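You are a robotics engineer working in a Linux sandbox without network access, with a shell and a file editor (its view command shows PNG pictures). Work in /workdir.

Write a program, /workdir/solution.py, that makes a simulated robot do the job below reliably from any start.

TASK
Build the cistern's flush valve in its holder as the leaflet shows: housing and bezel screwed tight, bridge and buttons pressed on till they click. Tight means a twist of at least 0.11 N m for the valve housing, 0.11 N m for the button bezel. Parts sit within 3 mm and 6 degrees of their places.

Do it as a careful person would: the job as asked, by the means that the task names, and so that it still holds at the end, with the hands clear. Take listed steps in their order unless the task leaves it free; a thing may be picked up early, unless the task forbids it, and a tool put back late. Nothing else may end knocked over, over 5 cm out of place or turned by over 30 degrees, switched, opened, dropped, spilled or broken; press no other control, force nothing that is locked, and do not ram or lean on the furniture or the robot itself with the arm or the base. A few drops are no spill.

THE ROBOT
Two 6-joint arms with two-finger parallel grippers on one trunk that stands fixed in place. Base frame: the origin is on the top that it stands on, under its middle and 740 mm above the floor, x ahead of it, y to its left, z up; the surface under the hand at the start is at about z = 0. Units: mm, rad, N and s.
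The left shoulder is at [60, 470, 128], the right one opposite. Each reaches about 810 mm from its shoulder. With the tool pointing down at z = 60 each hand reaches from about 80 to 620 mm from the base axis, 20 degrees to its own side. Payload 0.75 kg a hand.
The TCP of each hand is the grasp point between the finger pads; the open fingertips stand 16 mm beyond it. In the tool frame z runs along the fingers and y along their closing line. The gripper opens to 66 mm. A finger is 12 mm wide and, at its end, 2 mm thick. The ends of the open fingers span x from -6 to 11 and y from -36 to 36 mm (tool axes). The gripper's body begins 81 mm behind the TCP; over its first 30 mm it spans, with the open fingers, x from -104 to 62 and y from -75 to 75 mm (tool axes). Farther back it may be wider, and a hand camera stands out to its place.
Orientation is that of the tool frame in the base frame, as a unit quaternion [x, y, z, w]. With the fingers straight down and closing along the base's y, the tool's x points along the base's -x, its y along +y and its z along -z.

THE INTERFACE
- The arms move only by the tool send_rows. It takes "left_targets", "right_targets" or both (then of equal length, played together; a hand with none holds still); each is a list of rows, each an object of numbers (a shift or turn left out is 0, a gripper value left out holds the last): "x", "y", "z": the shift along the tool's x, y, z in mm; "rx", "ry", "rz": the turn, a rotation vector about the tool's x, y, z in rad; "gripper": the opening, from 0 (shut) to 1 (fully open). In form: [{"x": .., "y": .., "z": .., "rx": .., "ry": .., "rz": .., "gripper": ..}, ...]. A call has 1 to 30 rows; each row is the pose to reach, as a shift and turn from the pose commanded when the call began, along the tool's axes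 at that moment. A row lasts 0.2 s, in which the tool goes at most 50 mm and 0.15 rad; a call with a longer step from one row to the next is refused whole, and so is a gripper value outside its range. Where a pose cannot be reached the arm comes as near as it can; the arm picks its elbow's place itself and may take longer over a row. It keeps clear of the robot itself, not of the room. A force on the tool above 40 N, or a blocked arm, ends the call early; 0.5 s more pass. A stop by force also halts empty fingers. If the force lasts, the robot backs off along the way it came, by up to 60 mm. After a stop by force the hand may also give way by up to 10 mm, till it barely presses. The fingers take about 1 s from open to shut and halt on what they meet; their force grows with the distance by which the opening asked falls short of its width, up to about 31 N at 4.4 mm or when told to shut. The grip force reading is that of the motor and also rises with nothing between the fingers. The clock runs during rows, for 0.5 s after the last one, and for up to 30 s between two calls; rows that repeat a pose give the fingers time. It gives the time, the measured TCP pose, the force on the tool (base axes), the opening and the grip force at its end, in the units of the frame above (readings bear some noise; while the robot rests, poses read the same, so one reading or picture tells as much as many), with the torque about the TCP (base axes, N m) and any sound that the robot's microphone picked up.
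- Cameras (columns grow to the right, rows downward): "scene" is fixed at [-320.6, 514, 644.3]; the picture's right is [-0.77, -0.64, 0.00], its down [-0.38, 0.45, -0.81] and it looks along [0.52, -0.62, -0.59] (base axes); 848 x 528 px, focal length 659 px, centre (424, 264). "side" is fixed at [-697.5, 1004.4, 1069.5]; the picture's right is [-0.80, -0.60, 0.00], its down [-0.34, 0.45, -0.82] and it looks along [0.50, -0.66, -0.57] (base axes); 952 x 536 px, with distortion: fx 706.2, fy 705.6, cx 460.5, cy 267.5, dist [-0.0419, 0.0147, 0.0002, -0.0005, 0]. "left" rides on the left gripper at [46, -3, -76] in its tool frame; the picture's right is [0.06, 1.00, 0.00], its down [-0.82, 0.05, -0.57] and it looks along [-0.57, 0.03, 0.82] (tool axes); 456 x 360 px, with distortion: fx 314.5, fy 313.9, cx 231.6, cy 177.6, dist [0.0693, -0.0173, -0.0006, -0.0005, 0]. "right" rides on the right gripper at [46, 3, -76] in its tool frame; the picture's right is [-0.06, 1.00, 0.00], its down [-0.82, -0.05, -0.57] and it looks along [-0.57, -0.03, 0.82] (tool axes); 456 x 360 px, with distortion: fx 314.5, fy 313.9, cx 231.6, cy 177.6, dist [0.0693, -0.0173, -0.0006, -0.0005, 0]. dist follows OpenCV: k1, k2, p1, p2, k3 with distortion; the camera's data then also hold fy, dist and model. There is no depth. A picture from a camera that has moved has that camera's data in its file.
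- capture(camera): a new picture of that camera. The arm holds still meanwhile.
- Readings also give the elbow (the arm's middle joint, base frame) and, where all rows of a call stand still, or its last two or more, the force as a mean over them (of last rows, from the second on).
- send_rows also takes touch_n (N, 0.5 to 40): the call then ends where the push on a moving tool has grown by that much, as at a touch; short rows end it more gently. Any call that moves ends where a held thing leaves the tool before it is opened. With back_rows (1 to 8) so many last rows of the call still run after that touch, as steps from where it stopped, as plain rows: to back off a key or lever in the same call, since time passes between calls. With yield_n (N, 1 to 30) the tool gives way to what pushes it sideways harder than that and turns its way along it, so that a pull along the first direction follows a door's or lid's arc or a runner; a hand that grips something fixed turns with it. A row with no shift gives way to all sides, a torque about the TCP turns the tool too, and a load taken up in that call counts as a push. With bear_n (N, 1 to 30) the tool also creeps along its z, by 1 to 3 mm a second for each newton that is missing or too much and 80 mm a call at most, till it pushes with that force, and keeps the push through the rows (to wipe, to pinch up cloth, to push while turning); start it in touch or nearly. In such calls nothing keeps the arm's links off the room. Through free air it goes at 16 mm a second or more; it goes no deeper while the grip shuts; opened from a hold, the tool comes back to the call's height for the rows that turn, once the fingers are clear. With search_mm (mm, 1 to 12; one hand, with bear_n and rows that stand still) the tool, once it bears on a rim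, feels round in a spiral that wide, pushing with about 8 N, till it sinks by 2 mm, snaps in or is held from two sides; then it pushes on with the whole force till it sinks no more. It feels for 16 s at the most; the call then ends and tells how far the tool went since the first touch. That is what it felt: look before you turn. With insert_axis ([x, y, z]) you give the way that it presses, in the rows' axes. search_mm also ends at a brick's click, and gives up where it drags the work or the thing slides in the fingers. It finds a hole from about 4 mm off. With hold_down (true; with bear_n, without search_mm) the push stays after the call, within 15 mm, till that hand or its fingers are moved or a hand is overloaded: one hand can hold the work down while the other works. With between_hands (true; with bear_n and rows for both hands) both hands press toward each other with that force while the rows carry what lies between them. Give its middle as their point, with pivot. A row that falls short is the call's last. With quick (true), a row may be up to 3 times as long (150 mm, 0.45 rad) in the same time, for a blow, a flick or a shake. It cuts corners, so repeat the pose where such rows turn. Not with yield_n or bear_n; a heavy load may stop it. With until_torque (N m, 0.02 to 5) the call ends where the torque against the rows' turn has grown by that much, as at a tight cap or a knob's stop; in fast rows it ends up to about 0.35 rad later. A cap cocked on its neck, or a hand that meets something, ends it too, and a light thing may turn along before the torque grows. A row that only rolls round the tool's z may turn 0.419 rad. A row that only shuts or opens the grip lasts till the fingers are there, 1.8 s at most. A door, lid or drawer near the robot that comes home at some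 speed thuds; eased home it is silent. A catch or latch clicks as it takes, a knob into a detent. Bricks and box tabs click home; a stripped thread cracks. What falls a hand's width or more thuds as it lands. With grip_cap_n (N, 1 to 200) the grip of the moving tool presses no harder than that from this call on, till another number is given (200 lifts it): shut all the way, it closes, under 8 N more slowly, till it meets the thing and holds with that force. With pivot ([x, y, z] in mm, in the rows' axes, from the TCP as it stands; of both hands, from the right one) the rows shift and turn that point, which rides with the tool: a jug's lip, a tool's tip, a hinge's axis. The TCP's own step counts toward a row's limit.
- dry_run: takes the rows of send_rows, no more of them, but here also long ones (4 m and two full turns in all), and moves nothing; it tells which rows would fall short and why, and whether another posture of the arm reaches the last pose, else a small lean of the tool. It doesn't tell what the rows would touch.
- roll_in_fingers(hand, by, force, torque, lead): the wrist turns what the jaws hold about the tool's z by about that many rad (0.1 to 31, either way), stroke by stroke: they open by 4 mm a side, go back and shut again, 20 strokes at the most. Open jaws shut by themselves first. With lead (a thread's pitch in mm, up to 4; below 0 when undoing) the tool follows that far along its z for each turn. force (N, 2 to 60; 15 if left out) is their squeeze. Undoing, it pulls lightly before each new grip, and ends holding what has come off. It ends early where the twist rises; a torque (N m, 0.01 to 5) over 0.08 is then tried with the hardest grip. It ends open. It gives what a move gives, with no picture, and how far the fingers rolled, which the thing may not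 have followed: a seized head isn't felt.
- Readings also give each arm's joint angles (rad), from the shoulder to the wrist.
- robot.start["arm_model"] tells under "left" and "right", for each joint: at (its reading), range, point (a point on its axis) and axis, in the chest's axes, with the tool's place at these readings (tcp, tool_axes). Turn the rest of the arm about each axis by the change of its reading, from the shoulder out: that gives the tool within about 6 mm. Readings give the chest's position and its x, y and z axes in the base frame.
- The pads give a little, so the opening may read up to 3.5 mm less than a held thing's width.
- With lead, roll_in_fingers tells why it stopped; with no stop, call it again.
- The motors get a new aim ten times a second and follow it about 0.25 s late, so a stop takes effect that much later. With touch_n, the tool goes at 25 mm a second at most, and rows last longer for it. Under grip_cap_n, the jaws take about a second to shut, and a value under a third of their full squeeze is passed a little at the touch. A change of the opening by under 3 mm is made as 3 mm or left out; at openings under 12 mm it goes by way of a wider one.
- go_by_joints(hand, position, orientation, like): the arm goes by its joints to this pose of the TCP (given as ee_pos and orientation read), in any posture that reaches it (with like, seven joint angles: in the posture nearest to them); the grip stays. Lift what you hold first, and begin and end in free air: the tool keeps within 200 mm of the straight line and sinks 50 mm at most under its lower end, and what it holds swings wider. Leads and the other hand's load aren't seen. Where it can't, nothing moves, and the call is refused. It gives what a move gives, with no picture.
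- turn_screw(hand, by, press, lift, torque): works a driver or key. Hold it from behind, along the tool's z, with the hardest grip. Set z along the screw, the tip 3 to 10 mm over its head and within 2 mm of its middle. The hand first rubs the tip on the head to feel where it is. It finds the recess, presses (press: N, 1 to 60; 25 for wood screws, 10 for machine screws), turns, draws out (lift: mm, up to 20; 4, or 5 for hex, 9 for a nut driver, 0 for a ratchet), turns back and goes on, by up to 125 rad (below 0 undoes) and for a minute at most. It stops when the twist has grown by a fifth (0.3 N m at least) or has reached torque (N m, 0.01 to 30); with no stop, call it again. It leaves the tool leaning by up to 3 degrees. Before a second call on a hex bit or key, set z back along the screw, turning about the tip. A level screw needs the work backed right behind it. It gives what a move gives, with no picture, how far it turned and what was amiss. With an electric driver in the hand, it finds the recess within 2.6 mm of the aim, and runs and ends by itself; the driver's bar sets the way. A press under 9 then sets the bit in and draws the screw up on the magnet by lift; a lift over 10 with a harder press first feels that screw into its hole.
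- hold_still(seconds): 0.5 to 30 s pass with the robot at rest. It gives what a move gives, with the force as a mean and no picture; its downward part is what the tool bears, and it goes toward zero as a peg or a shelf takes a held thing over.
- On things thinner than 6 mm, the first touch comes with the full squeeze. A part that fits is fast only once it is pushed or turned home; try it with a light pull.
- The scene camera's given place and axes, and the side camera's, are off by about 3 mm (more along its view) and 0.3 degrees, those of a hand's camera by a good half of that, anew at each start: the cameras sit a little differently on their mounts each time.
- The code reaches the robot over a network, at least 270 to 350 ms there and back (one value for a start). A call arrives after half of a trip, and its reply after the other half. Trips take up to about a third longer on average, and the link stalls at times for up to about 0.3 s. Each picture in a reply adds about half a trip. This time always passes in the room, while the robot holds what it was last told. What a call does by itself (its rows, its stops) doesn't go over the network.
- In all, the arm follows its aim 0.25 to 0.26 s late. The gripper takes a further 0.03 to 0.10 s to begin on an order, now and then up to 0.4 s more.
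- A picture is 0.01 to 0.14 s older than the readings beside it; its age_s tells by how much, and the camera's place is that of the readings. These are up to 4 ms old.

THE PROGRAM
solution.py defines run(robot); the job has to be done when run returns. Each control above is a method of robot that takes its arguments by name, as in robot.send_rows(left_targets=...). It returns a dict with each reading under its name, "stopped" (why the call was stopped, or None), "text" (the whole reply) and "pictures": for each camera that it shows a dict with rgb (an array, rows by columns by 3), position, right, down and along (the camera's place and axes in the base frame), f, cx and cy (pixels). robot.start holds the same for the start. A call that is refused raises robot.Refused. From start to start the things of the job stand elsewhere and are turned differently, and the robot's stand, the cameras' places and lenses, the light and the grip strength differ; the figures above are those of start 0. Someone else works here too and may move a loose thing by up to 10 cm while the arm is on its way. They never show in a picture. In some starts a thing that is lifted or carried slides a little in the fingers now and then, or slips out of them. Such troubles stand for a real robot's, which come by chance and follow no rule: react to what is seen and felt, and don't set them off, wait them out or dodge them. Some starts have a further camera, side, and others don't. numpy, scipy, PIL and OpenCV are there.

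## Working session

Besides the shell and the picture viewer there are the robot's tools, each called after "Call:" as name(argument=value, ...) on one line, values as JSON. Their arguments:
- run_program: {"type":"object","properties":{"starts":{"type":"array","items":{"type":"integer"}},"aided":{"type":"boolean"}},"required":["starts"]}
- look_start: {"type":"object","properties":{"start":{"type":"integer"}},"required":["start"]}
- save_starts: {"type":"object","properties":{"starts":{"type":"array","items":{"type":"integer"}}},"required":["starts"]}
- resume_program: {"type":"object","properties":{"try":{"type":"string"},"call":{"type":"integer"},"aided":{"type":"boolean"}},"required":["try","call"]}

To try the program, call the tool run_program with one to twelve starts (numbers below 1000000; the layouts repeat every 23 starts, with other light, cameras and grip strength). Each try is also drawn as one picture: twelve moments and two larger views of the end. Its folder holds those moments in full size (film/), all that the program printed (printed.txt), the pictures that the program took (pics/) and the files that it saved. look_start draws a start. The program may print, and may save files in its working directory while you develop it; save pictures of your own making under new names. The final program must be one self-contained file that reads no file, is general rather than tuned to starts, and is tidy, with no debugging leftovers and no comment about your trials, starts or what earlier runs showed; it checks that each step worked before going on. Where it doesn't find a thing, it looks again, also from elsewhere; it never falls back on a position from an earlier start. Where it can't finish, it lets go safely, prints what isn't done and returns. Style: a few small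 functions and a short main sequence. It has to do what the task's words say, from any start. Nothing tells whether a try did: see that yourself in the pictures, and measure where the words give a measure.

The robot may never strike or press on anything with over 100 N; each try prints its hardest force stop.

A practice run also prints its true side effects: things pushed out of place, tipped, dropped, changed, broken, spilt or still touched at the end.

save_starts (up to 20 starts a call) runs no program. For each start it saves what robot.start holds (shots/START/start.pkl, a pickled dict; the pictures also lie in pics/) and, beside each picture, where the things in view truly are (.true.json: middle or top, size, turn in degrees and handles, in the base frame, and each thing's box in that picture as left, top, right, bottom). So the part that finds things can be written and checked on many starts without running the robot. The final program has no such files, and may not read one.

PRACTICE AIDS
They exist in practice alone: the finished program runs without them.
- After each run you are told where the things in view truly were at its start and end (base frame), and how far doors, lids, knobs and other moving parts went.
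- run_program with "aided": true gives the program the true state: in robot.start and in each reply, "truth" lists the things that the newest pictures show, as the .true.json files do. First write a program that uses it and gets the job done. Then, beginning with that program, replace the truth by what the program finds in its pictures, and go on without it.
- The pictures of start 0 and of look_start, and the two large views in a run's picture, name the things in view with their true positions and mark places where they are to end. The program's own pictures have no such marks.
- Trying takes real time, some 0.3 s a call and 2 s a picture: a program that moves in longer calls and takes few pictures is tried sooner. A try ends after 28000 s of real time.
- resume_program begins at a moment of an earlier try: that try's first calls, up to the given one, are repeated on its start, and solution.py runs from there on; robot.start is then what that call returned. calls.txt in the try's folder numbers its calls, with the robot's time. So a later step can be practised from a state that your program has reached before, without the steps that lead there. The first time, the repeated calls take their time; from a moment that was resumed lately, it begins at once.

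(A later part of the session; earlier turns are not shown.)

```bash
cd /workdir/dev; wc -l src/*; cat src/a_geo.py src/b_view.py
```

```text
  183 src/a_geo.py
  128 src/b_view.py
   99 src/c_filter.py
  152 src/d_arm.py
  192 src/e_world.py
   95 src/f_plan.py
  469 src/g_steps.py
 1318 total
"""Builds the cistern's flush valve in its holder, in the leaflet's order.

Every part is a small model of rings and boxes. The hand cameras fit these models to the edges
that they see, and one Kalman filter turns the fits into the places of the parts and the errors
of both arms. One hand sets a part while the other watches it. Units: mm, rad, N, N m.
"""
import contextlib
import dataclasses
import functools
import itertools

import cv2
import numpy as np
from scipy.spatial.transform import Rotation

DEG = np.pi / 180


# ---------------------------------------------------------------- poses

def pose(x=0, y=0, z=0, rx=0, ry=0, rz=0):
    T = np.eye(4)
    T[:3, :3] = cv2.Rodrigues(np.array([rx, ry, rz], float))[0]
    T[:3, 3] = x, y, z
    return T


def twist(T):
    return np.r_[T[:3, 3], Rotation.from_matrix(T[:3, :3]).as_rotvec()]


inv = np.linalg.inv


def carry(T, points):
    return np.asarray(points) @ T[:3, :3].T + T[:3, 3]


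def adjoint(T):
    R = T[:3, :3]
    return np.block([[R, np.cross(T[:3, 3], R.T).T], [0 * R, R]])


def norm(vectors):
    return np.sqrt(np.einsum('...i,...i', vectors, vectors))


def top(scored):
    return max(scored, key=lambda each: each[0])


def spread(*mm_and_degrees):
    """The covariance of a pose with these six standard deviations."""
    return np.diag(np.square(np.multiply(mm_and_degrees, [1, 1, 1, DEG, DEG, DEG])))


# ---------------------------------------------------------------- shapes

X, Y, RADIUS, BORE, FOOT, TOP, BEVEL, X0, X1, HALF_Y = range(10)


def ring(radius, foot, top, bore=0, x=0, y=0, bevel=0, xs=(-999, 999), half_y=999):
    """An upright, perhaps hollow cylinder, cut to a range of x and y about its axis."""
    return [x, y, radius, bore, foot, top, bevel, *xs, half_y]


def box(x0, x1, y0, y1, foot, top):
    dx, dy = abs(x1 - x0) / 2, abs(y1 - y0) / 2
    return ring(1.02 * np.hypot(dx, dy), foot, top, 0, (x0 + x1) / 2, (y0 + y1) / 2, 0, (-dx, dx), dy)


def rim(solid, angles, radius, z):
    x = solid[X] + np.clip(radius * np.cos(angles), solid[X0], solid[X1])
    y = solid[Y] + np.clip(radius * np.sin(angles), -solid[HALF_Y], solid[HALF_Y])
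    return np.stack(np.broadcast_arrays(x, y, z), -1).reshape(-1, 3)


def around(radius, step):
    count = max(12, int(2 * np.pi * radius / step))
    return (np.arange(count) + .5) * 2 * np.pi / count


def skin(shape, step=6):
    """Points all over the sides of a shape."""
    return np.vstack([rim(s, around(s[RADIUS], step), s[RADIUS],
                          np.linspace(s[FOOT], s[TOP], 2 + int((s[TOP] - s[FOOT]) / step))[:, None]) for s in shape])


def distance(shape, points):
    """How near the points come to a shape, its bores taken as filled."""
    x, y, z = points[:, :1] - shape[:, X], points[:, 1:2] - shape[:, Y], points[:, 2:]
    dx = np.maximum(np.maximum(shape[:, X0] - x, x - shape[:, X1]), 0)
    side = np.maximum(np.hypot(x, y) - shape[:, RADIUS], np.hypot(dx, np.maximum(abs(y) - shape[:, HALF_Y], 0)))
    return np.hypot(side, np.maximum(np.maximum(shape[:, FOOT] - z, z - shape[:, TOP]), 0)).min(initial=999)


def edges(shape, eye, step):
    """Points and tangents along the rims and the outline of a shape as seen from the eye."""
    points, tangents = [], []
    for s in shape:
        for radius, bevel in [(s[RADIUS], s[BEVEL]), (s[BORE], 0)][:1 + (s[BORE] > 0)]:
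            a = around(radius, step)
            along = rim(s, a + .01, radius, 0) - rim(s, a - .01, radius, 0)
            real = norm(along) > 1e-6
            sight = eye - rim(s, a, radius, s[TOP] - bevel)
            outward = np.cross(sight, along)[:, 2] / (norm(along) + 1e-9)
            outline, cut = real & ((bevel == 0) | (outward < 0)), bevel * (outward + sight[:, 2] < 0)
            points.append(rim(s, a, radius - cut, s[TOP] - bevel + cut)[outline])
            tangents.append(along[outline])
            if s[TOP] - s[FOOT] > 1:
                points.append(rim(s, a, radius, s[FOOT])[real])
                tangents.append(along[real])
        a = around(1, .025)
        flat = rim(s, a, s[RADIUS], eye[2]) - eye
        bearing = np.arctan2(np.cross(flat.mean(0), flat)[:, 2], flat @ flat.mean(0))
        heights = np.arange(s[FOOT] + step / 2, s[TOP] - s[BEVEL] - step / 3, step)
        points.append(rim(s, a[[bearing.argmin(), bearing.argmax()]], s[RADIUS], heights[:, None]))
        tangents.append(np.tile([0, 0, 1.], (2 * len(heights), 1)))
    tangents = np.vstack(tangents)
    return np.vstack(points), tangents / norm(tangents)[:, None]


def hidden(shape, points, eye, grow):
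    """Which of the points a shape, grown by some millimetres, hides from the eye."""
    ray = (eye - points)[:, None] + 1e-9
    start = points[:, None] - shape[:, [X, Y, X]] * [1, 1, 0]
    low = np.c_[shape[:, X0], -shape[:, HALF_Y], shape[:, FOOT]] - grow
    high = np.c_[shape[:, X1], shape[:, HALF_Y], shape[:, TOP] - shape[:, BEVEL] * (grow < 0)] + grow
    ends = np.sort([(low - start) / ray, (high - start) / ray], axis=0)
    a, b, c = ((u[..., :2] * v[..., :2]).sum(2) for u, v in ((ray, ray), (ray, start), (start, start)))
    root = np.sqrt(np.maximum(b * b - a * (c - (shape[:, RADIUS] + grow) ** 2), 0))
    enter = np.maximum(ends[0].max(2).clip(0), (-b - root) / a)
    leave = np.minimum(ends[1].min(2).clip(None, 1), (root - b) / a)
    widest = np.maximum((a * enter + 2 * b) * enter, (a * leave + 2 * b) * leave) + c
    bore = (shape[:, BORE] - grow) * (shape[:, BORE] > 0)
    return ((leave > enter) & (widest > bore ** 2) & (high[:, 2] > low[:, 2])).any(1)


def hand_shape(width):
    """The gripper in its tool frame: tapering fingers, rail, wrist and two camera blocks."""
    cuts = (0, 7, 15, 25, 37, 52, 70, 92)
    fingers = [box(max(-2 - .33 * b, -28), min(9 + .27 * b, 30), side * width / 2,
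                   side * (width / 2 + min(1.5 + .44 * b, 27)), TIP - b, TIP - a)
               for a, b in zip(cuts, cuts[1:]) for side in (-1, 1)]
    return np.array(fingers + [box(-22, 22, -75, 75, -112, -75), box(-38, 32, -32, 32, -225, -80),
                               box(20, 62, -14, 14, -100, -74), box(-106, -35, -23, 23, -140, -81)])


def finger_corners(width, side):
    """The corners of a finger's outline as its own hand's camera sees it."""
    corners = np.array([[-25.1, 6.5, -50], [-1.5, 0, 15.9], [8.7, .2, 16.2], [17.4, 22.6, -30]])
    return (corners + [0, width / 2, 0]) * [1, side, 1]


TIP, OPEN = 16, 66
TIPS, PADS = np.array([0, 0, TIP]), pose(2.5, 0, TIP - 4)
ROD = [ring(3.95, 0, 32.9), ring(6.45, 32.9, 43.5)]
SHAPES = {name: np.array(solids, float) for name, solids in {
    'holder': [box(-56, 56, -56, 56, 0, 27.5)] + [ring(3.3, 27.5, 28, x=x, y=y) for x in (-46, 46) for y in (-46, 46)],
    'outlet': [ring(39.5, 27.5, 31.9), ring(41, 31.9, 37.6), ring(32.9, 37.6, 48.9, 29.2),
               ring(3.85, 37.6, 78, bevel=2), ring(16.05, 32, 57.1, 12.6, x=54), ring(15, 34.5, 35, x=54),
               ring(7, 32, 78, x=-52, bevel=1), ring(3.5, 78, 158.7, x=-52, bevel=2)],
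    'seal': [ring(24.5, 0, 3.1), ring(8.8, 3.1, 17.1, 4.05)],
    'piston': [ring(20, 0, 2.8), ring(9.35, 2.8, 25.2), ring(21.75, 25.2, 63.6, bevel=2.7), ring(7.5, 63.6, 87.2, bevel=1.2)],
    'housing': [ring(29.2, 0, 13.9, 26.3), ring(29.1, 39.4, 109, 26.3)],
    'tube': [ring(12.25, 0, 109.6, 9.8)],
    'float': [ring(15.7, 1.2, 34.6, 3.6)],
    'collar': [ring(9.7, .3, 13.4, 3.6)],
    'bridge': [ring(32.5, 0, 11.6), ring(24.85, 11.6, 21.8), ring(20.7, 21.8, 33.4, 17.8),
               ring(7.6, 19.8, 33.3, 4, x=10), ring(7.6, 19.8, 33.3, 4, x=-10),
               ring(16.4, .7, 11.6, 13.2, x=54), ring(9, .2, 11.7, 3.6, x=-52)],
    'first rod': ROD,
    'second rod': ROD,
    'bezel': [ring(24.8, 0, 42.6, 21.7), ring(27.8, 42.1, 43.1, 21.7)],
    'large button': [ring(20.8, 0, 21.5, xs=(-2.6, 999)), ring(4.4, 21.5, 21.6, x=10)],
    'small button': [ring(20.7, 0, 21.1, xs=(-999, -3.4), half_y=20.4), ring(2.1, 21.1, 21.2, x=-10)],
}.items()}
# Pictures are balanced on the table's colour. Of the coloured parts: the range of hue and the least chroma.
TABLE_COLOUR = .17, .27
HUES = {'seal': (18, 44, .42), 'float': (52, 73, .47), 'first rod': (75, 100, .3), 'second rod': (75, 100, .3),
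        'collar': (112, 182, .18), 'small button': (186, 220, .18), 'piston': (220, 256, .18)}


# ---------------------------------------------------------------- pictures

def camera_pose(picture):
    u, _, v = np.linalg.svd(np.c_[picture['right'], picture['down'], picture['along']])
    return pose(*picture['position'], *Rotation.from_matrix(u @ v).as_rotvec())


def blur(image, sigma):
    return cv2.GaussianBlur(image.astype(np.float32), (0, 0), sigma)


def sample(image, pixels):
    pixels = pixels.astype(np.float32)
    return cv2.remap(image, pixels[..., 0], pixels[..., 1], cv2.INTER_LINEAR, borderMode=cv2.BORDER_REPLICATE)


class View:
    """A hand camera's picture as brightness and two colour differences, on a log scale."""

    def __init__(self, picture, cast=(0, 0)):
        self.lens = picture
        opponents = np.float32([[.33, .33, .33], [1, -1, 0], [.5, .5, -1]])
        self.image = blur(np.log(np.asarray(picture['rgb']) + 20.), .6) @ opponents.T - np.float32([0, *cast])
        self.free = np.ones(self.image.shape[:2], np.uint8)
        self.chroma, self.hue = cv2.cartToPolar(*cv2.split(blur(self.image, 1))[1:], angleInDegrees=True)
        dx, dy = cv2.Sobel(self.image, -1, 1, 0) / 8, cv2.Sobel(self.image, -1, 0, 1) / 8
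        slopes = np.array([norm(dx * np.cos(a) + dy * np.sin(a)) for a in np.arange(8) * np.pi / 8])
        slopes = np.maximum(slopes - 1.5 * np.roll(slopes, 4, axis=0), 0)
        self.edge_maps = np.array([blur(s / (s + .03), 1.3) for s in slopes])

    def project(self, points):
        c = self.lens
        x, y = (points[:, :2] / np.maximum(points[:, 2:], 1)).T
        k1, k2, p1, p2, _ = c.get('dist', [0] * 5)
        r = np.minimum(x * x + y * y, 1.5)
        scale = 1 + k1 * r + k2 * r * r + 2 * p1 * y + 2 * p2 * x
        return np.c_[c['cx'] + c['f'] * (x * scale + p2 * r), c['cy'] + c.get('fy', c['f']) * (y * scale + p1 * r)] - .5

    def inside(self, pixels):
        """Which pixels lie in the picture and beside the fingers."""
        within = (pixels > 2).all(1) & (pixels < np.array(self.free.shape[::-1]) - 3).all(1)
        u, v = (pixels * within[:, None]).astype(int).T
        return within & (self.free[v, u] > 0)

    def mask_fingers(self, tool, width):
        for side in (-1, 1):
            a, b, c, d = self.project(carry(tool, finger_corners(width, side)))
            far = c + 4 * (d - c)
            corners = np.int32([[a, b, c, far, [far[0], a[1]]]])
            cv2.fillPoly(self.free, corners, 0)
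            cv2.polylines(self.free, corners, True, 0, 7)

    def colour(self, name):
        """Where the picture has a colour that this thing may have."""
        low, high, least = HUES.get(name, (49, 73, 0))
        fits = (low < self.hue) & (self.hue < high) & (self.chroma > least)
        if name == 'large button':
            fits = (self.chroma < .23) & (self.image[..., 0] > np.median(self.image[self.free > 0, 0]) - .4)
        elif name not in HUES:
            fits = (self.chroma < .2 + .2 * fits) | (name == 'holder')
        return np.uint8(fits) & self.free

    def likely(self, name):
        """Where an edge of this thing may lie."""
        near, far = (cv2.dilate(self.colour(name), np.ones((k, k))) for k in ((7, 31) if name in HUES else (3, 9)))
        return blur(.65 * near + .35 * far, 1)

    def outline(self, shape, T, others=()):
        """The visible edge points of a shape at T, their tangents, and the share that is in view."""
        eye = inv(T)[:3, 3]
        points, tangents = edges(shape, eye, np.clip(3 * norm(eye) / self.lens['f'], 1.2, 3))
        facing = ~hidden(shape, points, eye, -.3)
        seen = carry(T, points)
        keep = facing & (seen[:, 2] > 20) & self.inside(self.project(seen))
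        for other, place in others:
            keep[keep] = ~hidden(other, carry(inv(place), seen[keep]), inv(place)[:3, 3], 1)
        return points[keep], tangents[keep], keep.sum() / max(facing.sum(), 1)

    def normals(self, T, points, tangents):
        """The edge points' pixels, their normals, and how they move along these with the pose."""
        pixels = self.project(carry(T, points))
        slope = np.stack([self.project(carry(T, points + step)) - pixels for step in np.eye(3) / 100], 2) * 100
        normals = np.einsum('nij,nj->ni', slope, tangents)[:, ::-1] * [1, -1]
        normals /= norm(normals)[:, None] + 1e-9
        shift = np.einsum('ni,nij->nj', normals, slope)
        return pixels, normals, np.c_[shift, np.cross(points, shift)]

    def slide(self, T, points, tangents, likely, reach):
        """Turns the line of sight to the best match within so many pixels; gives its score too."""
        pixels, normals, _ = self.normals(T, points, tangents)
        kinds = np.round(np.arctan2(normals[:, 1], normals[:, 0]) * 8 / np.pi).astype(int) % 8
        size = (2 * reach + 1,) * 2
        votes = sum(cv2.getRectSubPix(self.edge_maps[k], size, tuple(p)) * cv2.getRectSubPix(likely, size, tuple(p))
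                    for k, p in zip(kinds, pixels))
        _, best, _, found = cv2.minMaxLoc(votes)
        here = np.r_[pixels.mean(0) - [self.lens['cx'], self.lens['cy']], self.lens['f']]
        there = here + [found[0] - reach, found[1] - reach, 0]
        return best / (len(points) + 10), pose(0, 0, 0, *np.cross(here / norm(here), there / norm(there))) @ T

    def nearest_edges(self, pixels, normals, likely, sigma):
        """How far along its normal each point's edge lies in the picture, and how clear it is."""
        steps = np.arange(-.5, 2 * np.ceil(2.5 * sigma + 1) + .6, .5) - np.ceil(2.5 * sigma + 1)
        lines = pixels[:, None] + steps[:, None] * normals[:, None]
        left, middle, right = (sample(self.image, lines + k * normals[:, None, ::-1] * [1, -1]) for k in (-1.2, 0, 1.2))
        profile, askew = (left + middle + right) / 3, norm(left - right)[:, 2:-2]
        slope = norm(profile[:, 2:] - profile[:, :-2]) + 1e-6
        a, b, c = slope[:, :-2], slope[:, 1:-1], slope[:, 2:]
        peak = (b > a) & (b >= c)
        offsets = steps[2:-2] + peak * .25 * (a - c) / np.minimum(a - 2 * b + c, -1e-6)
        weights = peak * b * b / (b * b + askew ** 2 + .03 ** 2) * (b / b.max(1, keepdims=True)) ** .3
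        weights = weights * np.exp(-.5 * (offsets / sigma) ** 2) * sample(likely, lines[:, 2:-2])
        return (weights * offsets).sum(1) / (weights.sum(1) + 1e-9), weights.max(1)

    def fit(self, outline, T, expected, doubt, likely, sigma):
        """Fits an outline from T on; gives a score, the pose and the information that it adds."""
        prior = inv(doubt)
        for turn, sigma in enumerate(np.r_[np.geomspace(sigma, .8, 8), .8]):
            if turn % 5 == 0:
                points, tangents, _ = outline(T)
            if len(points) < 8:
                return 0, T, 0 * prior
            pixels, normals, J = self.normals(T, points, tangents)
            offsets, clear = self.nearest_edges(pixels, normals, likely, sigma)
            weighted = J.T * clear / (clear + .25) / (2 * sigma) ** 2
            T = T @ pose(*np.linalg.solve(weighted @ J + prior, weighted @ offsets - prior @ twist(inv(expected) @ T)))
        return clear.mean(), T, weighted @ J
```

```bash
cd /workdir/dev; cat src/c_filter.py src/d_arm.py
```

```text
# ---------------------------------------------------------------- what is known, and how well

class Link:
    """A rigid link whose pose on its parent has six error states in the filter."""

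    def __init__(self, belief, T, doubt, parent=None):
        self.belief, self.states = belief, slice(6 * len(belief.links), 6 * len(belief.links) + 6)
        belief.links.append(self)
        belief.doubt = np.pad(belief.doubt, (0, 6))
        self.put(T, doubt, parent)

    def put(self, T, doubt, parent=None):
        self.T, self.parent = T, parent
        self.belief.doubt[self.states] = self.belief.doubt[:, self.states] = 0
        self.loosen(doubt)

    def loosen(self, doubt):
        self.belief.doubt[self.states, self.states] += doubt

    def correct(self, change):
        self.T = self.T @ pose(*change)

    def locate(self):
        """The pose in the base frame, and its twist for a unit of each error state."""
        T, twists = self.parent.locate() if self.parent else (np.eye(4), np.zeros((6, len(self.belief.doubt))))
        twists[:, self.states] = adjoint(T @ self.T)
        return T @ self.T, twists

    @property
    def place(self):
        return self.locate()[0]


class Joints(Link):
    """An arm's six joints; the error states are the offsets of their readings."""
    read = offset = np.zeros(6)

    def correct(self, change):
        self.offset = self.offset + change

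    def locate(self):
        T, twists = self.parent.locate()
        frames = [T @ F for F in chain(self.read + self.offset)]
        twists[:, self.states] = joint_twists(frames, np.zeros(3))
        return frames[-1], twists


class Belief:
    """The Kalman filter over all links."""

    def __init__(self):
        self.links, self.doubt = [], np.zeros((0, 0))

    def between(self, frame, link):
        """The pose of a link in another's frame, its covariance, and its slope in the states."""
        (A, a), (B, b) = frame.locate(), link.locate()
        slope = adjoint(inv(B)) @ (b - a)
        return inv(A) @ B, slope @ self.doubt @ slope.T + spread(.1, .1, .1, .1, .1, .1), slope

    def update(self, frame, link, fitted, information):
        expected, doubt, slope = self.between(frame, link)
        gain = self.doubt @ slope.T
        change = gain @ np.linalg.solve(doubt, twist(inv(expected) @ fitted))
        self.doubt -= gain @ information @ inv(np.eye(6) + doubt @ information) @ gain.T
        self.doubt = (self.doubt + self.doubt.T) / 2
        for each in self.links:
            each.correct(change[each.states])


# ---------------------------------------------------------------- the arms

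UPPER_ARM, ELBOW_BEND, FOREARM, WRIST = 305.85, .19595, 300, 199.7
LOW = np.array([-3.05, -1.81, .62, -1.8, .25, -2.95])
HIGH = np.array([3.05, 1.2, 2.75, 1.8, 2.16, 2.95])


def chain(q):
    """The frames of the six joints from the shoulder; the last is the tool's."""
    steps = [pose(rz=q[0]), pose(ry=q[1]),
             pose(UPPER_ARM * np.sin(ELBOW_BEND), 0, UPPER_ARM * np.cos(ELBOW_BEND), ry=q[2]),
             pose(z=FOREARM, rz=q[3]), pose(ry=q[4]), pose(z=WRIST, rz=q[5])]
    return list(itertools.accumulate(steps, np.matmul))


def joint_twists(frames, point):
    axes = np.array([F[:3, axis] for F, axis in zip(frames, (2, 1, 1, 2, 1, 2))])
    return np.c_[np.cross(axes, point - np.array(frames)[:, :3, 3]), axes].T


def angles(T):
    """The joint angles, elbow up, for a tool pose; out of reach, those of the stretched arm."""
    x, y, z = wrist = T[:3, 3] - WRIST * T[:3, 2]
    bend = np.arccos(np.clip((wrist @ wrist - UPPER_ARM ** 2 - FOREARM ** 2) / (2 * UPPER_ARM * FOREARM), -1, 1))
    lean = np.arctan2(np.hypot(x, y), z) - np.arctan2(FOREARM * np.sin(bend), UPPER_ARM + FOREARM * np.cos(bend))
    R = pose(ry=-lean - bend) @ pose(rz=-np.arctan2(y, x)) @ T
    return np.array([np.arctan2(y, x), lean - ELBOW_BEND, bend + ELBOW_BEND, np.arctan2(R[1, 2], R[0, 2]),
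                     np.arccos(np.clip(R[2, 2], -1, 1)), np.arctan2(R[2, 1], -R[2, 0])])


STIFFNESS = np.array([200, 160, 130, 35, 65, 15])
FRICTION = np.array([[-.25, -2.5, -1.25, -.11, -.23, -.04], [.25, 1.1, 1, .11, .23, .04]])
ELBOW_ROOM = 660  # to either side of the holder, as a wall may stand at the table's end
SHAKE = spread(.25, .25, .25, .08, .08, .08)


class Trouble(Exception):
    """A step has not worked."""


class Arm:
    """One arm: where it truly is, and moves that allow for the friction in its soft joints."""

    def __init__(self, robot, belief, side):
        model, chest = robot.start['arm_model'][side], pose(*np.round(robot.start['chest position']))
        self.robot, self.side, self.shoulder = robot, side, chest @ pose(*model['point'][1])
        tool = chest @ pose(*model['tcp'], *Rotation.from_matrix(np.transpose(model['tool_axes'])).as_rotvec())
        self.mount = inv(tool) @ camera_pose(robot.start['pictures'][side])
        self.base = Link(belief, self.shoulder, spread(4, 4, 4, .4, .4, .4))
        self.joints = Joints(belief, None, np.diag(np.repeat([.4 * DEG, 2.5 * DEG], 3) ** 2), self.base)
        self.tool = Link(belief, pose(), SHAKE, self.joints)
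        self.camera = Link(belief, self.mount, spread(1.5, 2.5, 2.5, .17, .17, .17), self.tool)
        self.load, self.clicked, self.halts, self.sliding, self.cast = None, False, 0, np.zeros(6), np.zeros(2)
        self.holder_y, self.answers = 0, {}
        self.read(robot.start)

    def read(self, reply):
        self.reply, self.width = reply, reply[self.side + '_width']
        turn = Rotation.from_quat(reply[self.side + '_orientation']).as_rotvec()
        self.joints.read = angles(inv(self.shoulder) @ pose(*reply[self.side + '_ee_pos'], *turn))
        self.clicked |= any(sound in str(reply.get('heard')) for sound in ('snap', 'click'))
        self.halts += "robot's body" in reply.get('text', '')
        frames = chain(self.joints.read)
        wrench = np.r_[np.divide(reply[self.side + '_ft_force'], 1000), reply[self.side + '_moment']]
        self.torque = -wrench @ joint_twists(frames, frames[4][:3, 3])
        self.levers, band = joint_twists(frames, carry(frames[-1], TIPS))[:3] / 1000, FRICTION[1] - FRICTION[0] + .1
        self.push = ((self.torque - FRICTION[1]) / np.maximum(-self.levers[2], .2))[1:3].max()
        self.aside = np.linalg.lstsq((self.levers / band).T, (FRICTION.mean(0) - self.torque) / band)[0][:2]

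    def has_lost_load(self):
        return self.load and self.width < self.load.width - 8

    def solve(self, T):
        """The joint readings at which the tool is truly at T."""
        return angles(inv(self.base.T) @ T) - self.joints.offset

    def tool_at(self, q):
        return self.base.T @ chain(q + self.joints.offset)[-1]

    def reaches(self, T):
        q = self.solve(T)
        return ((LOW < q) & (q < HIGH)).all() and self.elbow_room(q) > 0

    def elbow_room(self, q):
        return ELBOW_ROOM - abs(self.shoulder[1, 3] + UPPER_ARM * np.sin(q[0]) * np.sin(q[1] + ELBOW_BEND) - self.holder_y)

    def may_descend(self, T, width, margin):
        """The robot keeps the hand off its own base; asks it whether the hand may come down to T."""
        T, question = pose(*-margin * self.outward(T)) @ T, (T.tobytes(), width, margin)
        if norm((T - self.shoulder)[:2, 3]) < 250 and question not in self.answers:
            if abs(self.width - width) > 3:
                self.grip(width)
            way = [*np.linspace(self.joints.read, self.solve(pose(z=100) @ T), 5)[1:], self.solve(T)]
            self.answers[question] = 'short' not in self.call(self.robot.dry_run, way - self.joints.read)['text']
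        return self.answers.get(question, True)

    def outward(self, T):
        out = (T - self.shoulder)[:3, 3] * [1, 1, 0]
        return out / norm(out)

    def polar(self, bearing, reach, z, tilt):
        """A tool pose in the arm's plane; bearing and outward tilt are in degrees."""
        x, y = self.shoulder[:2, 3]
        return pose(x, y, z, rz=-np.sign(y) * bearing * DEG) @ pose(reach, ry=np.pi - tilt * DEG)

    def call(self, control, changes, width=None, **options):
        """Calls a control with rows that change the joints' aim by these amounts."""
        aim = self.joints.read + self.torque / STIFFNESS
        origin = inv(chain(aim)[-1])
        rows = [dict(zip(('x', 'y', 'z', 'rx', 'ry', 'rz'), twist(origin @ chain(aim + c)[-1]).tolist())) for c in changes]
        if width is not None:
            rows[0]['gripper'] = float(np.clip(width / OPEN, 0, 1))
        try:
            return control(**{self.side + '_targets': rows}, **options)
        except self.robot.Refused as refusal:
            raise Trouble(f'the {self.side} arm refuses: {refusal}') from refusal

    def send(self, changes, width=None, **options):
        self.read(self.call(self.robot.send_rows, changes, width, **options))
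        self.tool.put(pose(), SHAKE, self.joints)
        if self.has_lost_load():
            raise Trouble(f'the {self.load.name} has slipped out of the fingers')

    def follow(self, path, **options):
        """Goes through these joint readings, leading each joint by what its friction holds back."""
        for first in range(0, len(path), 30):
            way, torque, changes = [self.joints.read, *path[first:first + 30]], self.torque, []
            low = np.where(self.sliding < -.3 * DEG, torque, np.minimum(FRICTION[0], torque))
            high = np.where(self.sliding > .3 * DEG, torque, np.maximum(FRICTION[1], torque))
            for last, q in itertools.pairwise(way):
                torque = np.clip(torque + 4 * STIFFNESS * (q - last), low, high)
                changes.append(q - way[0] + (torque - self.torque) / STIFFNESS)
            self.send(changes, **options)
            self.sliding = self.joints.read - way[-4:][0]
            if self.reply['stopped']:
                raise Trouble(f"the {self.side} arm was stopped: {self.reply['stopped']}")

    def line(self, goal, step=12):
        """Goes straight to a tool pose; where it is pushed sideways, it gives way instead."""
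        start, here = self.tool_at(self.joints.read), self.tool.place
        if norm(self.aside) > 4.5 + max(self.push, 0) / 8:
            goal = pose(*self.aside / 2, goal[2, 3] - here[2, 3]) @ here
        way = twist(inv(here) @ goal)
        count = int(3 + norm(way[:3]) / step + norm(way[3:]) / .1)
        self.follow([self.solve(start @ pose(*way * (i + 1) / count)) for i in range(count)])

    def strain(self, torque):
        """Brings the joints of an arm that bears on something to about these torques."""
        change = .55 * (torque - self.torque) / STIFFNESS
        self.send([change / 2, change, change])

    def bear(self, down, sideways=(0, 0)):
        """Presses with these forces at the fingertips."""
        self.strain(FRICTION[1] * [0, 1, 1, 0, 0, 0] + [*sideways, -down] @ self.levers)

    def ease(self):
        """Takes back what the arm pushes with, so that it does not spring when it lets go."""
        for _ in range(3):
            self.strain(np.clip(self.torque, *FRICTION / 2))
            if self.push < 1 and norm(self.aside) < 2 and abs(self.torque[5]) < .12:
                return

    def roll(self, angle, step=.13, **options):
        """Rolls the wrist; gives the twist that it then exerts."""
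        rows = np.linspace(0, [0, 0, 0, 0, 0, angle], 2 + int(abs(angle) / step))
        self.send([*rows[1:], rows[-1]], **options)
        return self.torque[5]

    def grip(self, width, force=200):
        self.send([np.zeros(6)] * 3, width, grip_cap_n=force)


def joint_path(corners):
    """Row-sized steps along straight lines between sets of joint angles."""
    path = []
    for a, b in itertools.pairwise(corners):
        way = [joint_twists(frames, frames[-1][:3, 3]) @ (b - a) for frames in map(chain, (a, (a + b) / 2, b))]
        count = int(.99 + max(max(norm(w[:3]) / 25, norm(w[3:]) / .11) for w in way))
        path += list(np.linspace(a, b, count + 1)[1:])
    return path + [corners[-1]]
```

```bash
cd /workdir/dev; cat src/e_world.py src/f_plan.py
```

```text
# ---------------------------------------------------------------- looking

FIXTURES = np.array([ring(50, 0, 45), ring(42, 45, 105)]
                    + [ring(26, z, z + 30, x=22 - .33 * z) for z in range(105, 560, 30)]
                    + [solid for y in (-470, 470) for solid in
                       (ring(105, 0, 12, x=60, y=y), ring(58, 12, 160, x=60, y=y), box(-130, 0, y - 55, y + 55, 0, 65))])
RACKED = 'tube', 'first rod', 'second rod'
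RACK_SOCKET = np.array([ring(8, -8, 15, 5.5)])
FOUND = {'housing': .52, 'tube': .53, 'bezel': .45, 'large button': .56}
SURE, KEPT, MISSED = .5, .33, .26


class Thing(Link):
    """A part or the holder. It is 'lost', 'loose', 'held' or 'set', and fast once screwed or clicked on."""
    fast = False

    def __init__(self, belief, name):
        super().__init__(belief, pose(), np.zeros((6, 6)))
        self.name, self.shape, self.skin = name, SHAPES[name], skin(SHAPES[name])
        self.round = not self.shape[:, X].any()
        self.middle, self.size = self.skin.mean(0), norm(self.skin - self.skin.mean(0)).max()
        self.state, self.score, self.best_score, self.sightings = 'lost', None, 0, 0
        self.least_score, self.shunned = FOUND.get(name, .38), []

    def doubtful(self):
        return self.state == 'loose' and (self.sightings < 2 or self.best_score < SURE and not self.round)

    def attitudes(self):
        """The ways in which it may rest on the table or in the rack."""
        z = 8 if self.name in RACKED else 0
        return [pose(z=z, rz=a) for a in np.arange(1 if self.round else 24) * 15 * DEG]


class World:
    """The arms and the things, kept up to date from pictures."""

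    def __init__(self, robot):
        self.robot, self.belief = robot, Belief()
        self.arms = [Arm(robot, self.belief, side) for side in ('left', 'right')]
        self.things = {name: Thing(self.belief, name) for name in SHAPES}
        self.probe = Link(self.belief, pose(), SHAKE)
        self.fixed = skin(FIXTURES, 12)

    def other(self, arm):
        return self.arms[arm is self.arms[0]]

    def known(self):
        return [thing for thing in self.things.values() if thing.state != 'lost']

    def picture(self, arm):
        picture = self.robot.capture(camera=arm.side)['pictures'][arm.side]
        arm.joints.read = angles(inv(arm.shoulder) @ camera_pose(picture) @ inv(arm.mount))
        arm.joints.loosen(np.diag(np.repeat([.01 * DEG, .04 * DEG], 3) ** 2))
        return View(picture, arm.cast)

    def gauge_camera(self, arm):
        """Finds the camera's colour cast from the table, and its place on the hand from the open fingers."""
        view, share = self.picture(arm), np.linspace(.1, .9, 15)[:, None]
        arm.cast += np.median(view.image[:90, :, 1:], axis=(0, 1)) - TABLE_COLOUR
        sides = [pair for side in (-1, 1) for pair in itertools.pairwise(finger_corners(arm.width, side))]
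        points = np.vstack([a + share * (b - a) for a, b in sides])
        tangents = np.repeat([b - a for a, b in sides], len(share), axis=0)
        T, doubt, _ = self.belief.between(arm.camera, arm.tool)
        light = view.image[..., 0]
        likely = blur(cv2.morphologyEx(np.uint8(light < np.median(light[:90]) - .4), cv2.MORPH_GRADIENT, np.ones((5, 5))), 1)
        start = view.slide(T, points, tangents, likely, 25)[1]
        score, fitted, information = view.fit(lambda _: (points, tangents, 1), start, T, doubt, likely, 8)
        if score > KEPT:
            self.belief.update(arm.camera, arm.tool, fitted, information)

    def look(self, arm):
        """Takes a picture, follows the known things in it and seeks the lost ones."""
        view = self.picture(arm)
        view.mask_fingers(inv(arm.camera.T), arm.width)
        for thing in sorted(self.known(), key=lambda thing: -min(thing.sightings, 2)):
            self.follow(view, arm, thing)
        for thing in self.things.values():
            if (thing.state == 'lost' or thing.doubtful()) and thing.name != 'holder':
                self.seek(view, arm, thing)
        holder, outlet = self.things['holder'], self.things['outlet']
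        if holder.state == 'lost' and outlet.state != 'lost':
            holder.put(outlet.T, spread(1, 1, .3, .3, .3, 1.5) + self.belief.doubt[outlet.states, outlet.states] * 4)
            holder.state = 'loose'
            self.follow(view, arm, holder)
        return view

    def sees(self, thing, arms):
        """Looks with these hands; False where the thing should be in view and is not."""
        scores = []
        for arm in arms:
            self.look(arm)
            scores += [thing.score] * (thing.score is not None)
        return max(scores, default=1) > KEPT

    def screens(self, arm, thing, T):
        """What may stand between the camera and a thing at T, in the camera's frame."""
        camera, other, middle = inv(arm.camera.place), self.other(arm), carry(T, thing.middle)
        found = [(FIXTURES, camera), (hand_shape(other.width), camera @ other.tool.place)]
        if thing.name.endswith('rod') and not thing.parent:
            found.append((RACK_SOCKET, T))
        for each in self.known():
            place = camera @ each.place
            if each is not thing and norm(np.cross(carry(place, each.middle), middle / norm(middle))) < thing.size + each.size:
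                found.append((each.shape, place))
        return found

    def follow(self, view, arm, thing):
        expected, doubt, _ = self.belief.between(arm.camera, thing)
        thing.score = None
        if not view.inside(view.project(carry(expected, thing.skin[::7]))).any() or norm(expected[:3, 3]) > 600:
            return
        screens = self.screens(arm, thing, expected)
        points, tangents, share = view.outline(thing.shape, expected, screens)
        if len(points) < 15 or share < .25:
            return
        likely = view.likely(thing.name)
        J = view.normals(expected, points, tangents)[2]
        sigma = np.sqrt(((J @ doubt) * J).sum(1).max() + 1)
        if sigma > 6 and share < .6:
            return
        start, count = expected, 0 if thing.round else int(np.sqrt(doubt[5, 5]) / 2.5 / DEG)
        if sigma > 2.5:
            start = top(view.slide(expected @ pose(rz=7 * k * DEG), points, tangents, likely, int(2.5 * sigma))
                        for k in range(-count, count + 1))[1]
        thing.score, fitted, information = view.fit(lambda T: view.outline(thing.shape, T, screens), start, expected, doubt, likely, min(sigma, 3))
        change = twist(inv(expected) @ fitted)
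        thing.surprise = np.sqrt(change @ np.linalg.solve(doubt, change))
        thing.debug = share, sigma
        if thing.score > KEPT and thing.surprise < 6:
            self.belief.update(arm.camera, thing, fitted, information)
            thing.sightings, thing.best_score = thing.sightings + 1, max(thing.best_score, thing.score)
        elif thing.state == 'loose' and share > .6 and thing.score < MISSED and norm(expected[:3, 3]) < 450:
            thing.state = 'lost'

    def seeds(self, view, arm, thing):
        """Lines of sight to patches of the thing's colour and size that lie on the open table."""
        camera, table = arm.camera.place, (abs(view.hue - 60) < 20) & (view.chroma > .11)
        size = np.median(norm(thing.skin - thing.middle)) * view.lens['f'] / camera[2, 3] / 1.2
        patches = cv2.erode(view.free, np.ones((5, 5))) * view.colour(thing.name) * np.maximum(view.edge_maps.max(0), thing.name in HUES)
        for each in self.known():
            seen = carry(inv(camera) @ each.place, each.skin[::3])
            alike = HUES.get(each.name) == HUES.get(thing.name) and each.name not in ('holder', thing.name)
            if alike and seen[:, 2].min() > 20:
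                cv2.fillConvexPoly(patches, cv2.convexHull(np.int32(view.project(seen))), 0)
        response = (blur(patches, .6 * size) - .7 * blur(patches, 1.5 * size)) * blur(table | (view.free == 0), 1.5 * size)
        for _ in range(6):
            _, height, _, seed = cv2.minMaxLoc(response)
            cv2.circle(response, seed, int(1.5 * size), 0, -1)
            if height > .03:
                yield np.r_[np.subtract(seed, [view.lens['cx'], view.lens['cy']]), view.lens['f']], int(size)

    def rest(self, arm, thing, attitude, sight):
        """The thing's place on a line of sight, or None where it cannot stand."""
        camera, middle = arm.camera.place, carry(attitude, thing.middle)
        ray = camera[:3, :3] @ sight
        x, y, _ = spot = camera[:3, 3] + ray * (middle[2] - camera[2, 3]) / min(ray[2], -1e-6)
        taken = any(norm(carry(each.T, each.middle)[:2] - spot[:2]) < 25 for each in self.known() if not each.parent and each is not thing)
        if -95 < x < 450 and abs(y) < 560 and norm(spot - camera[:3, 3]) < 520 and not taken and distance(FIXTURES, spot[None]):
            return pose(*spot - middle) @ attitude

    def guesses(self, view, arm, thing, likely):
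        """Places where the thing's outline roughly matches the picture, with their scores."""
        camera = inv(arm.camera.place)
        for (sight, reach), attitude in itertools.product(self.seeds(view, arm, thing), thing.attitudes()):
            if (place := self.rest(arm, thing, attitude, sight)) is not None:
                points, tangents, share = view.outline(thing.shape, camera @ place)
                if share > .7:
                    score, slid = view.slide(camera @ place, points, tangents, likely, reach)
                    if (place := self.rest(arm, thing, attitude, carry(slid, thing.middle))) is not None:
                        yield score, place

    def seek(self, view, arm, thing):
        likely, vague = view.likely(thing.name), spread(40, 40, .3, .2, .2, .1 if thing.round else 15)

        def judge(place):
            self.probe.put(place, vague)
            T, doubt, _ = self.belief.between(arm.camera, self.probe)
            outline = functools.partial(view.outline, thing.shape, others=self.screens(arm, thing, T))
            return *(view.fit(outline, T, T, doubt, likely, 2.5) if outline(T)[2] > .55 else (0, T, None)), place
        guesses = sorted(self.guesses(view, arm, thing, likely), key=lambda guess: -guess[0])
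        fits = [judge(place) for _, place in guesses[:4]]
        if fits and thing.name in ('outlet', 'bridge'):
            fits.append(judge(arm.camera.place @ top(fits)[1] @ pose(rz=np.pi)))
        if fits and top(fits)[0] > max(thing.least_score, (thing.best_score + .02) * (thing.state != 'lost')):
            thing.score, fitted, information, place = top(fits)
            thing.put(place, vague)
            self.belief.update(arm.camera, thing, fitted, information)
            thing.state, thing.best_score, thing.sightings = 'loose', thing.score, 1
            if thing.name == 'outlet':
                self.things['holder'].state = 'lost'


# ---------------------------------------------------------------- getting about

PARKED = 45, 170, 280, -12
SURVEY = [(70, 170, 280, -12), (100, 170, 280, -12), (100, 290, 270, -10), (75, 300, 270, -10), (80, 330, 250, 10),
          (50, 290, 270, -10), (15, 170, 280, -12), PARKED]
LEAFLET_X, LEAFLET_LEAN = 240, .7
HAND_SKIN = skin(hand_shape(OPEN)[-4:], 20)


def leaflet_gap(world, points, spot):
    """The leaflet leans back on the holder's far side, though not over a spot where a part lies."""
    (x, y, z), ahead = points.T, world.things['outlet'].place[0, 1] > -.5
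    depth, beside = LEAFLET_LEAN * z - x, abs(y) - abs(spot[1]) + 70 if abs(spot[1]) > 140 else np.inf
    return np.maximum(depth + LEAFLET_X, np.minimum(depth + spot[0] + 50, beside)).min() if ahead else np.inf


def room_for(world, arm, spared=(), other_hand=True, spot=(0, 0)):
    """A function that gives the gap between the surroundings and the hand and its load at a pose."""
    other = world.other(arm)
    points = [world.fixed] + [carry(other.tool.place, skin(hand_shape(other.width), 14))] * other_hand
    points = np.vstack(points + [carry(each.place, each.skin) for each in world.known()
                                 if each is not arm.load and each not in spared])

    def gap(T, width=arm.width, load=arm.load):
        shapes = [(hand_shape(width), T)] + ([(load.shape, T @ load.T)] if load else [])
        near = points[norm(points - carry(T, [0, 0, -60])) < 200]
        gaps, body = [distance(shape, carry(inv(place), near)) for shape, place in shapes], carry(T, HAND_SKIN)
        return min(leaflet_gap(world, body, spot), body[:, 2].min(), *gaps)
    return gap


def above(arm, T, z, pull=0):
    """A pose over T at this height, pulled towards the arm's easy reach and tilted as far as it needs."""
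    out = (T - arm.shoulder)[:3, 3] * [1, 1, 0]
    x, y, _ = T[:3, 3] + out / norm(out) * np.clip(250 - norm(out), -pull, pull)
    for tilt in sorted(np.arange(-36, 40, 4) * DEG, key=abs):
        raised = pose(x, y, max(z, T[2, 3]), *np.cross(out / norm(out), [0, 0, tilt])) @ pose(*-T[:3, 3]) @ T
        if arm.reaches(raised):
            return raised
    return T


def travel(world, arm, goal, width=None):
    """Takes the hand to a pose by the lowest way that keeps clear of everything."""
    start = arm.tool.place
    gap = room_for(world, arm, spot=max(tuple(T[:2, 3]) for T in (start, goal)))
    widest = max(arm.width, width or 0)
    ends = [(T[:3, 3], gap(T, widest)) for T in (start, goal)]
    standing = [each for each in list(world.things.values())[2:] if each.state in ('lost', 'loose')]
    tallest = max((each.skin[:, 2].max() for each in standing), default=0)
    hanging = carry(arm.load.T, arm.load.skin)[:, 2].max() if arm.load else TIP
    heights = np.arange(max(min(start[2, 3], goal[2, 3]), tallest + hanging + 20), 380, 20)
    for z, pull in sorted(itertools.product(heights, (0, 70, 160)), key=sum):
        up, down = ([above(arm, T, h) for h in np.arange(T[2, 3], z + 1, 45)] + [above(arm, T, z), above(arm, T, z, pull)]
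                    for T in (start, goal))
        path = joint_path([arm.solve(T) for T in [start, *up, *down[::-1], goal]])
        poses = map(arm.tool_at, sorted(path, key=lambda q: norm(q - path[len(path) // 2])))
        if min(map(arm.elbow_room, path)) > min(arm.elbow_room(arm.joints.read), 0) - 4 and all(
                gap(T, widest) >= min(22, *(.6 * g + .15 * norm(T[:2, 3] - p[:2]) for p, g in ends)) for T in poses):
            return arm.follow(path, width=width)
    raise Trouble(f'no free way for the {arm.side} hand')


def park(world, arm):
    travel(world, arm, arm.polar(*PARKED), OPEN)


def survey(world, arm, until=lambda: False):
    for view in SURVEY:
        if not until():
            travel(world, arm, arm.polar(*view), OPEN)
            world.look(arm)


def find(world, thing):
    """Looks all over the table for a lost thing, first on the side where it last was."""
    for arm in sorted(world.arms, key=lambda arm: norm((arm.shoulder - thing.place)[:2, 3])):
        if thing.state == 'lost':
            park(world, world.other(arm))
            survey(world, arm, lambda: thing.state != 'lost' and thing.sightings > 1)
    if thing.state == 'lost':
        thing.least_score = max(.9 * thing.least_score, KEPT)
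        raise Trouble(f'the {thing.name} is not to be seen')


def watch(world, arm, z, keep_off=None):
    """Brings the free hand to where its camera sees the valve at this height, unless it is in the way there."""
    x, y, _ = (world.things['outlet'].place - arm.shoulder)[:3, 3]
    station = arm.polar(abs(np.arctan2(y, x)) / DEG, np.hypot(x, y) - 185, max(z + 60, 170), 35)
    if keep_off is not None and norm(carry(station, [0, 0, -120])[:2] - keep_off[:2, 3]) < 240:
        park(world, arm)
    elif norm((station - arm.tool.place)[:3, 3]) > 20:
        travel(world, arm, station, OPEN)
```

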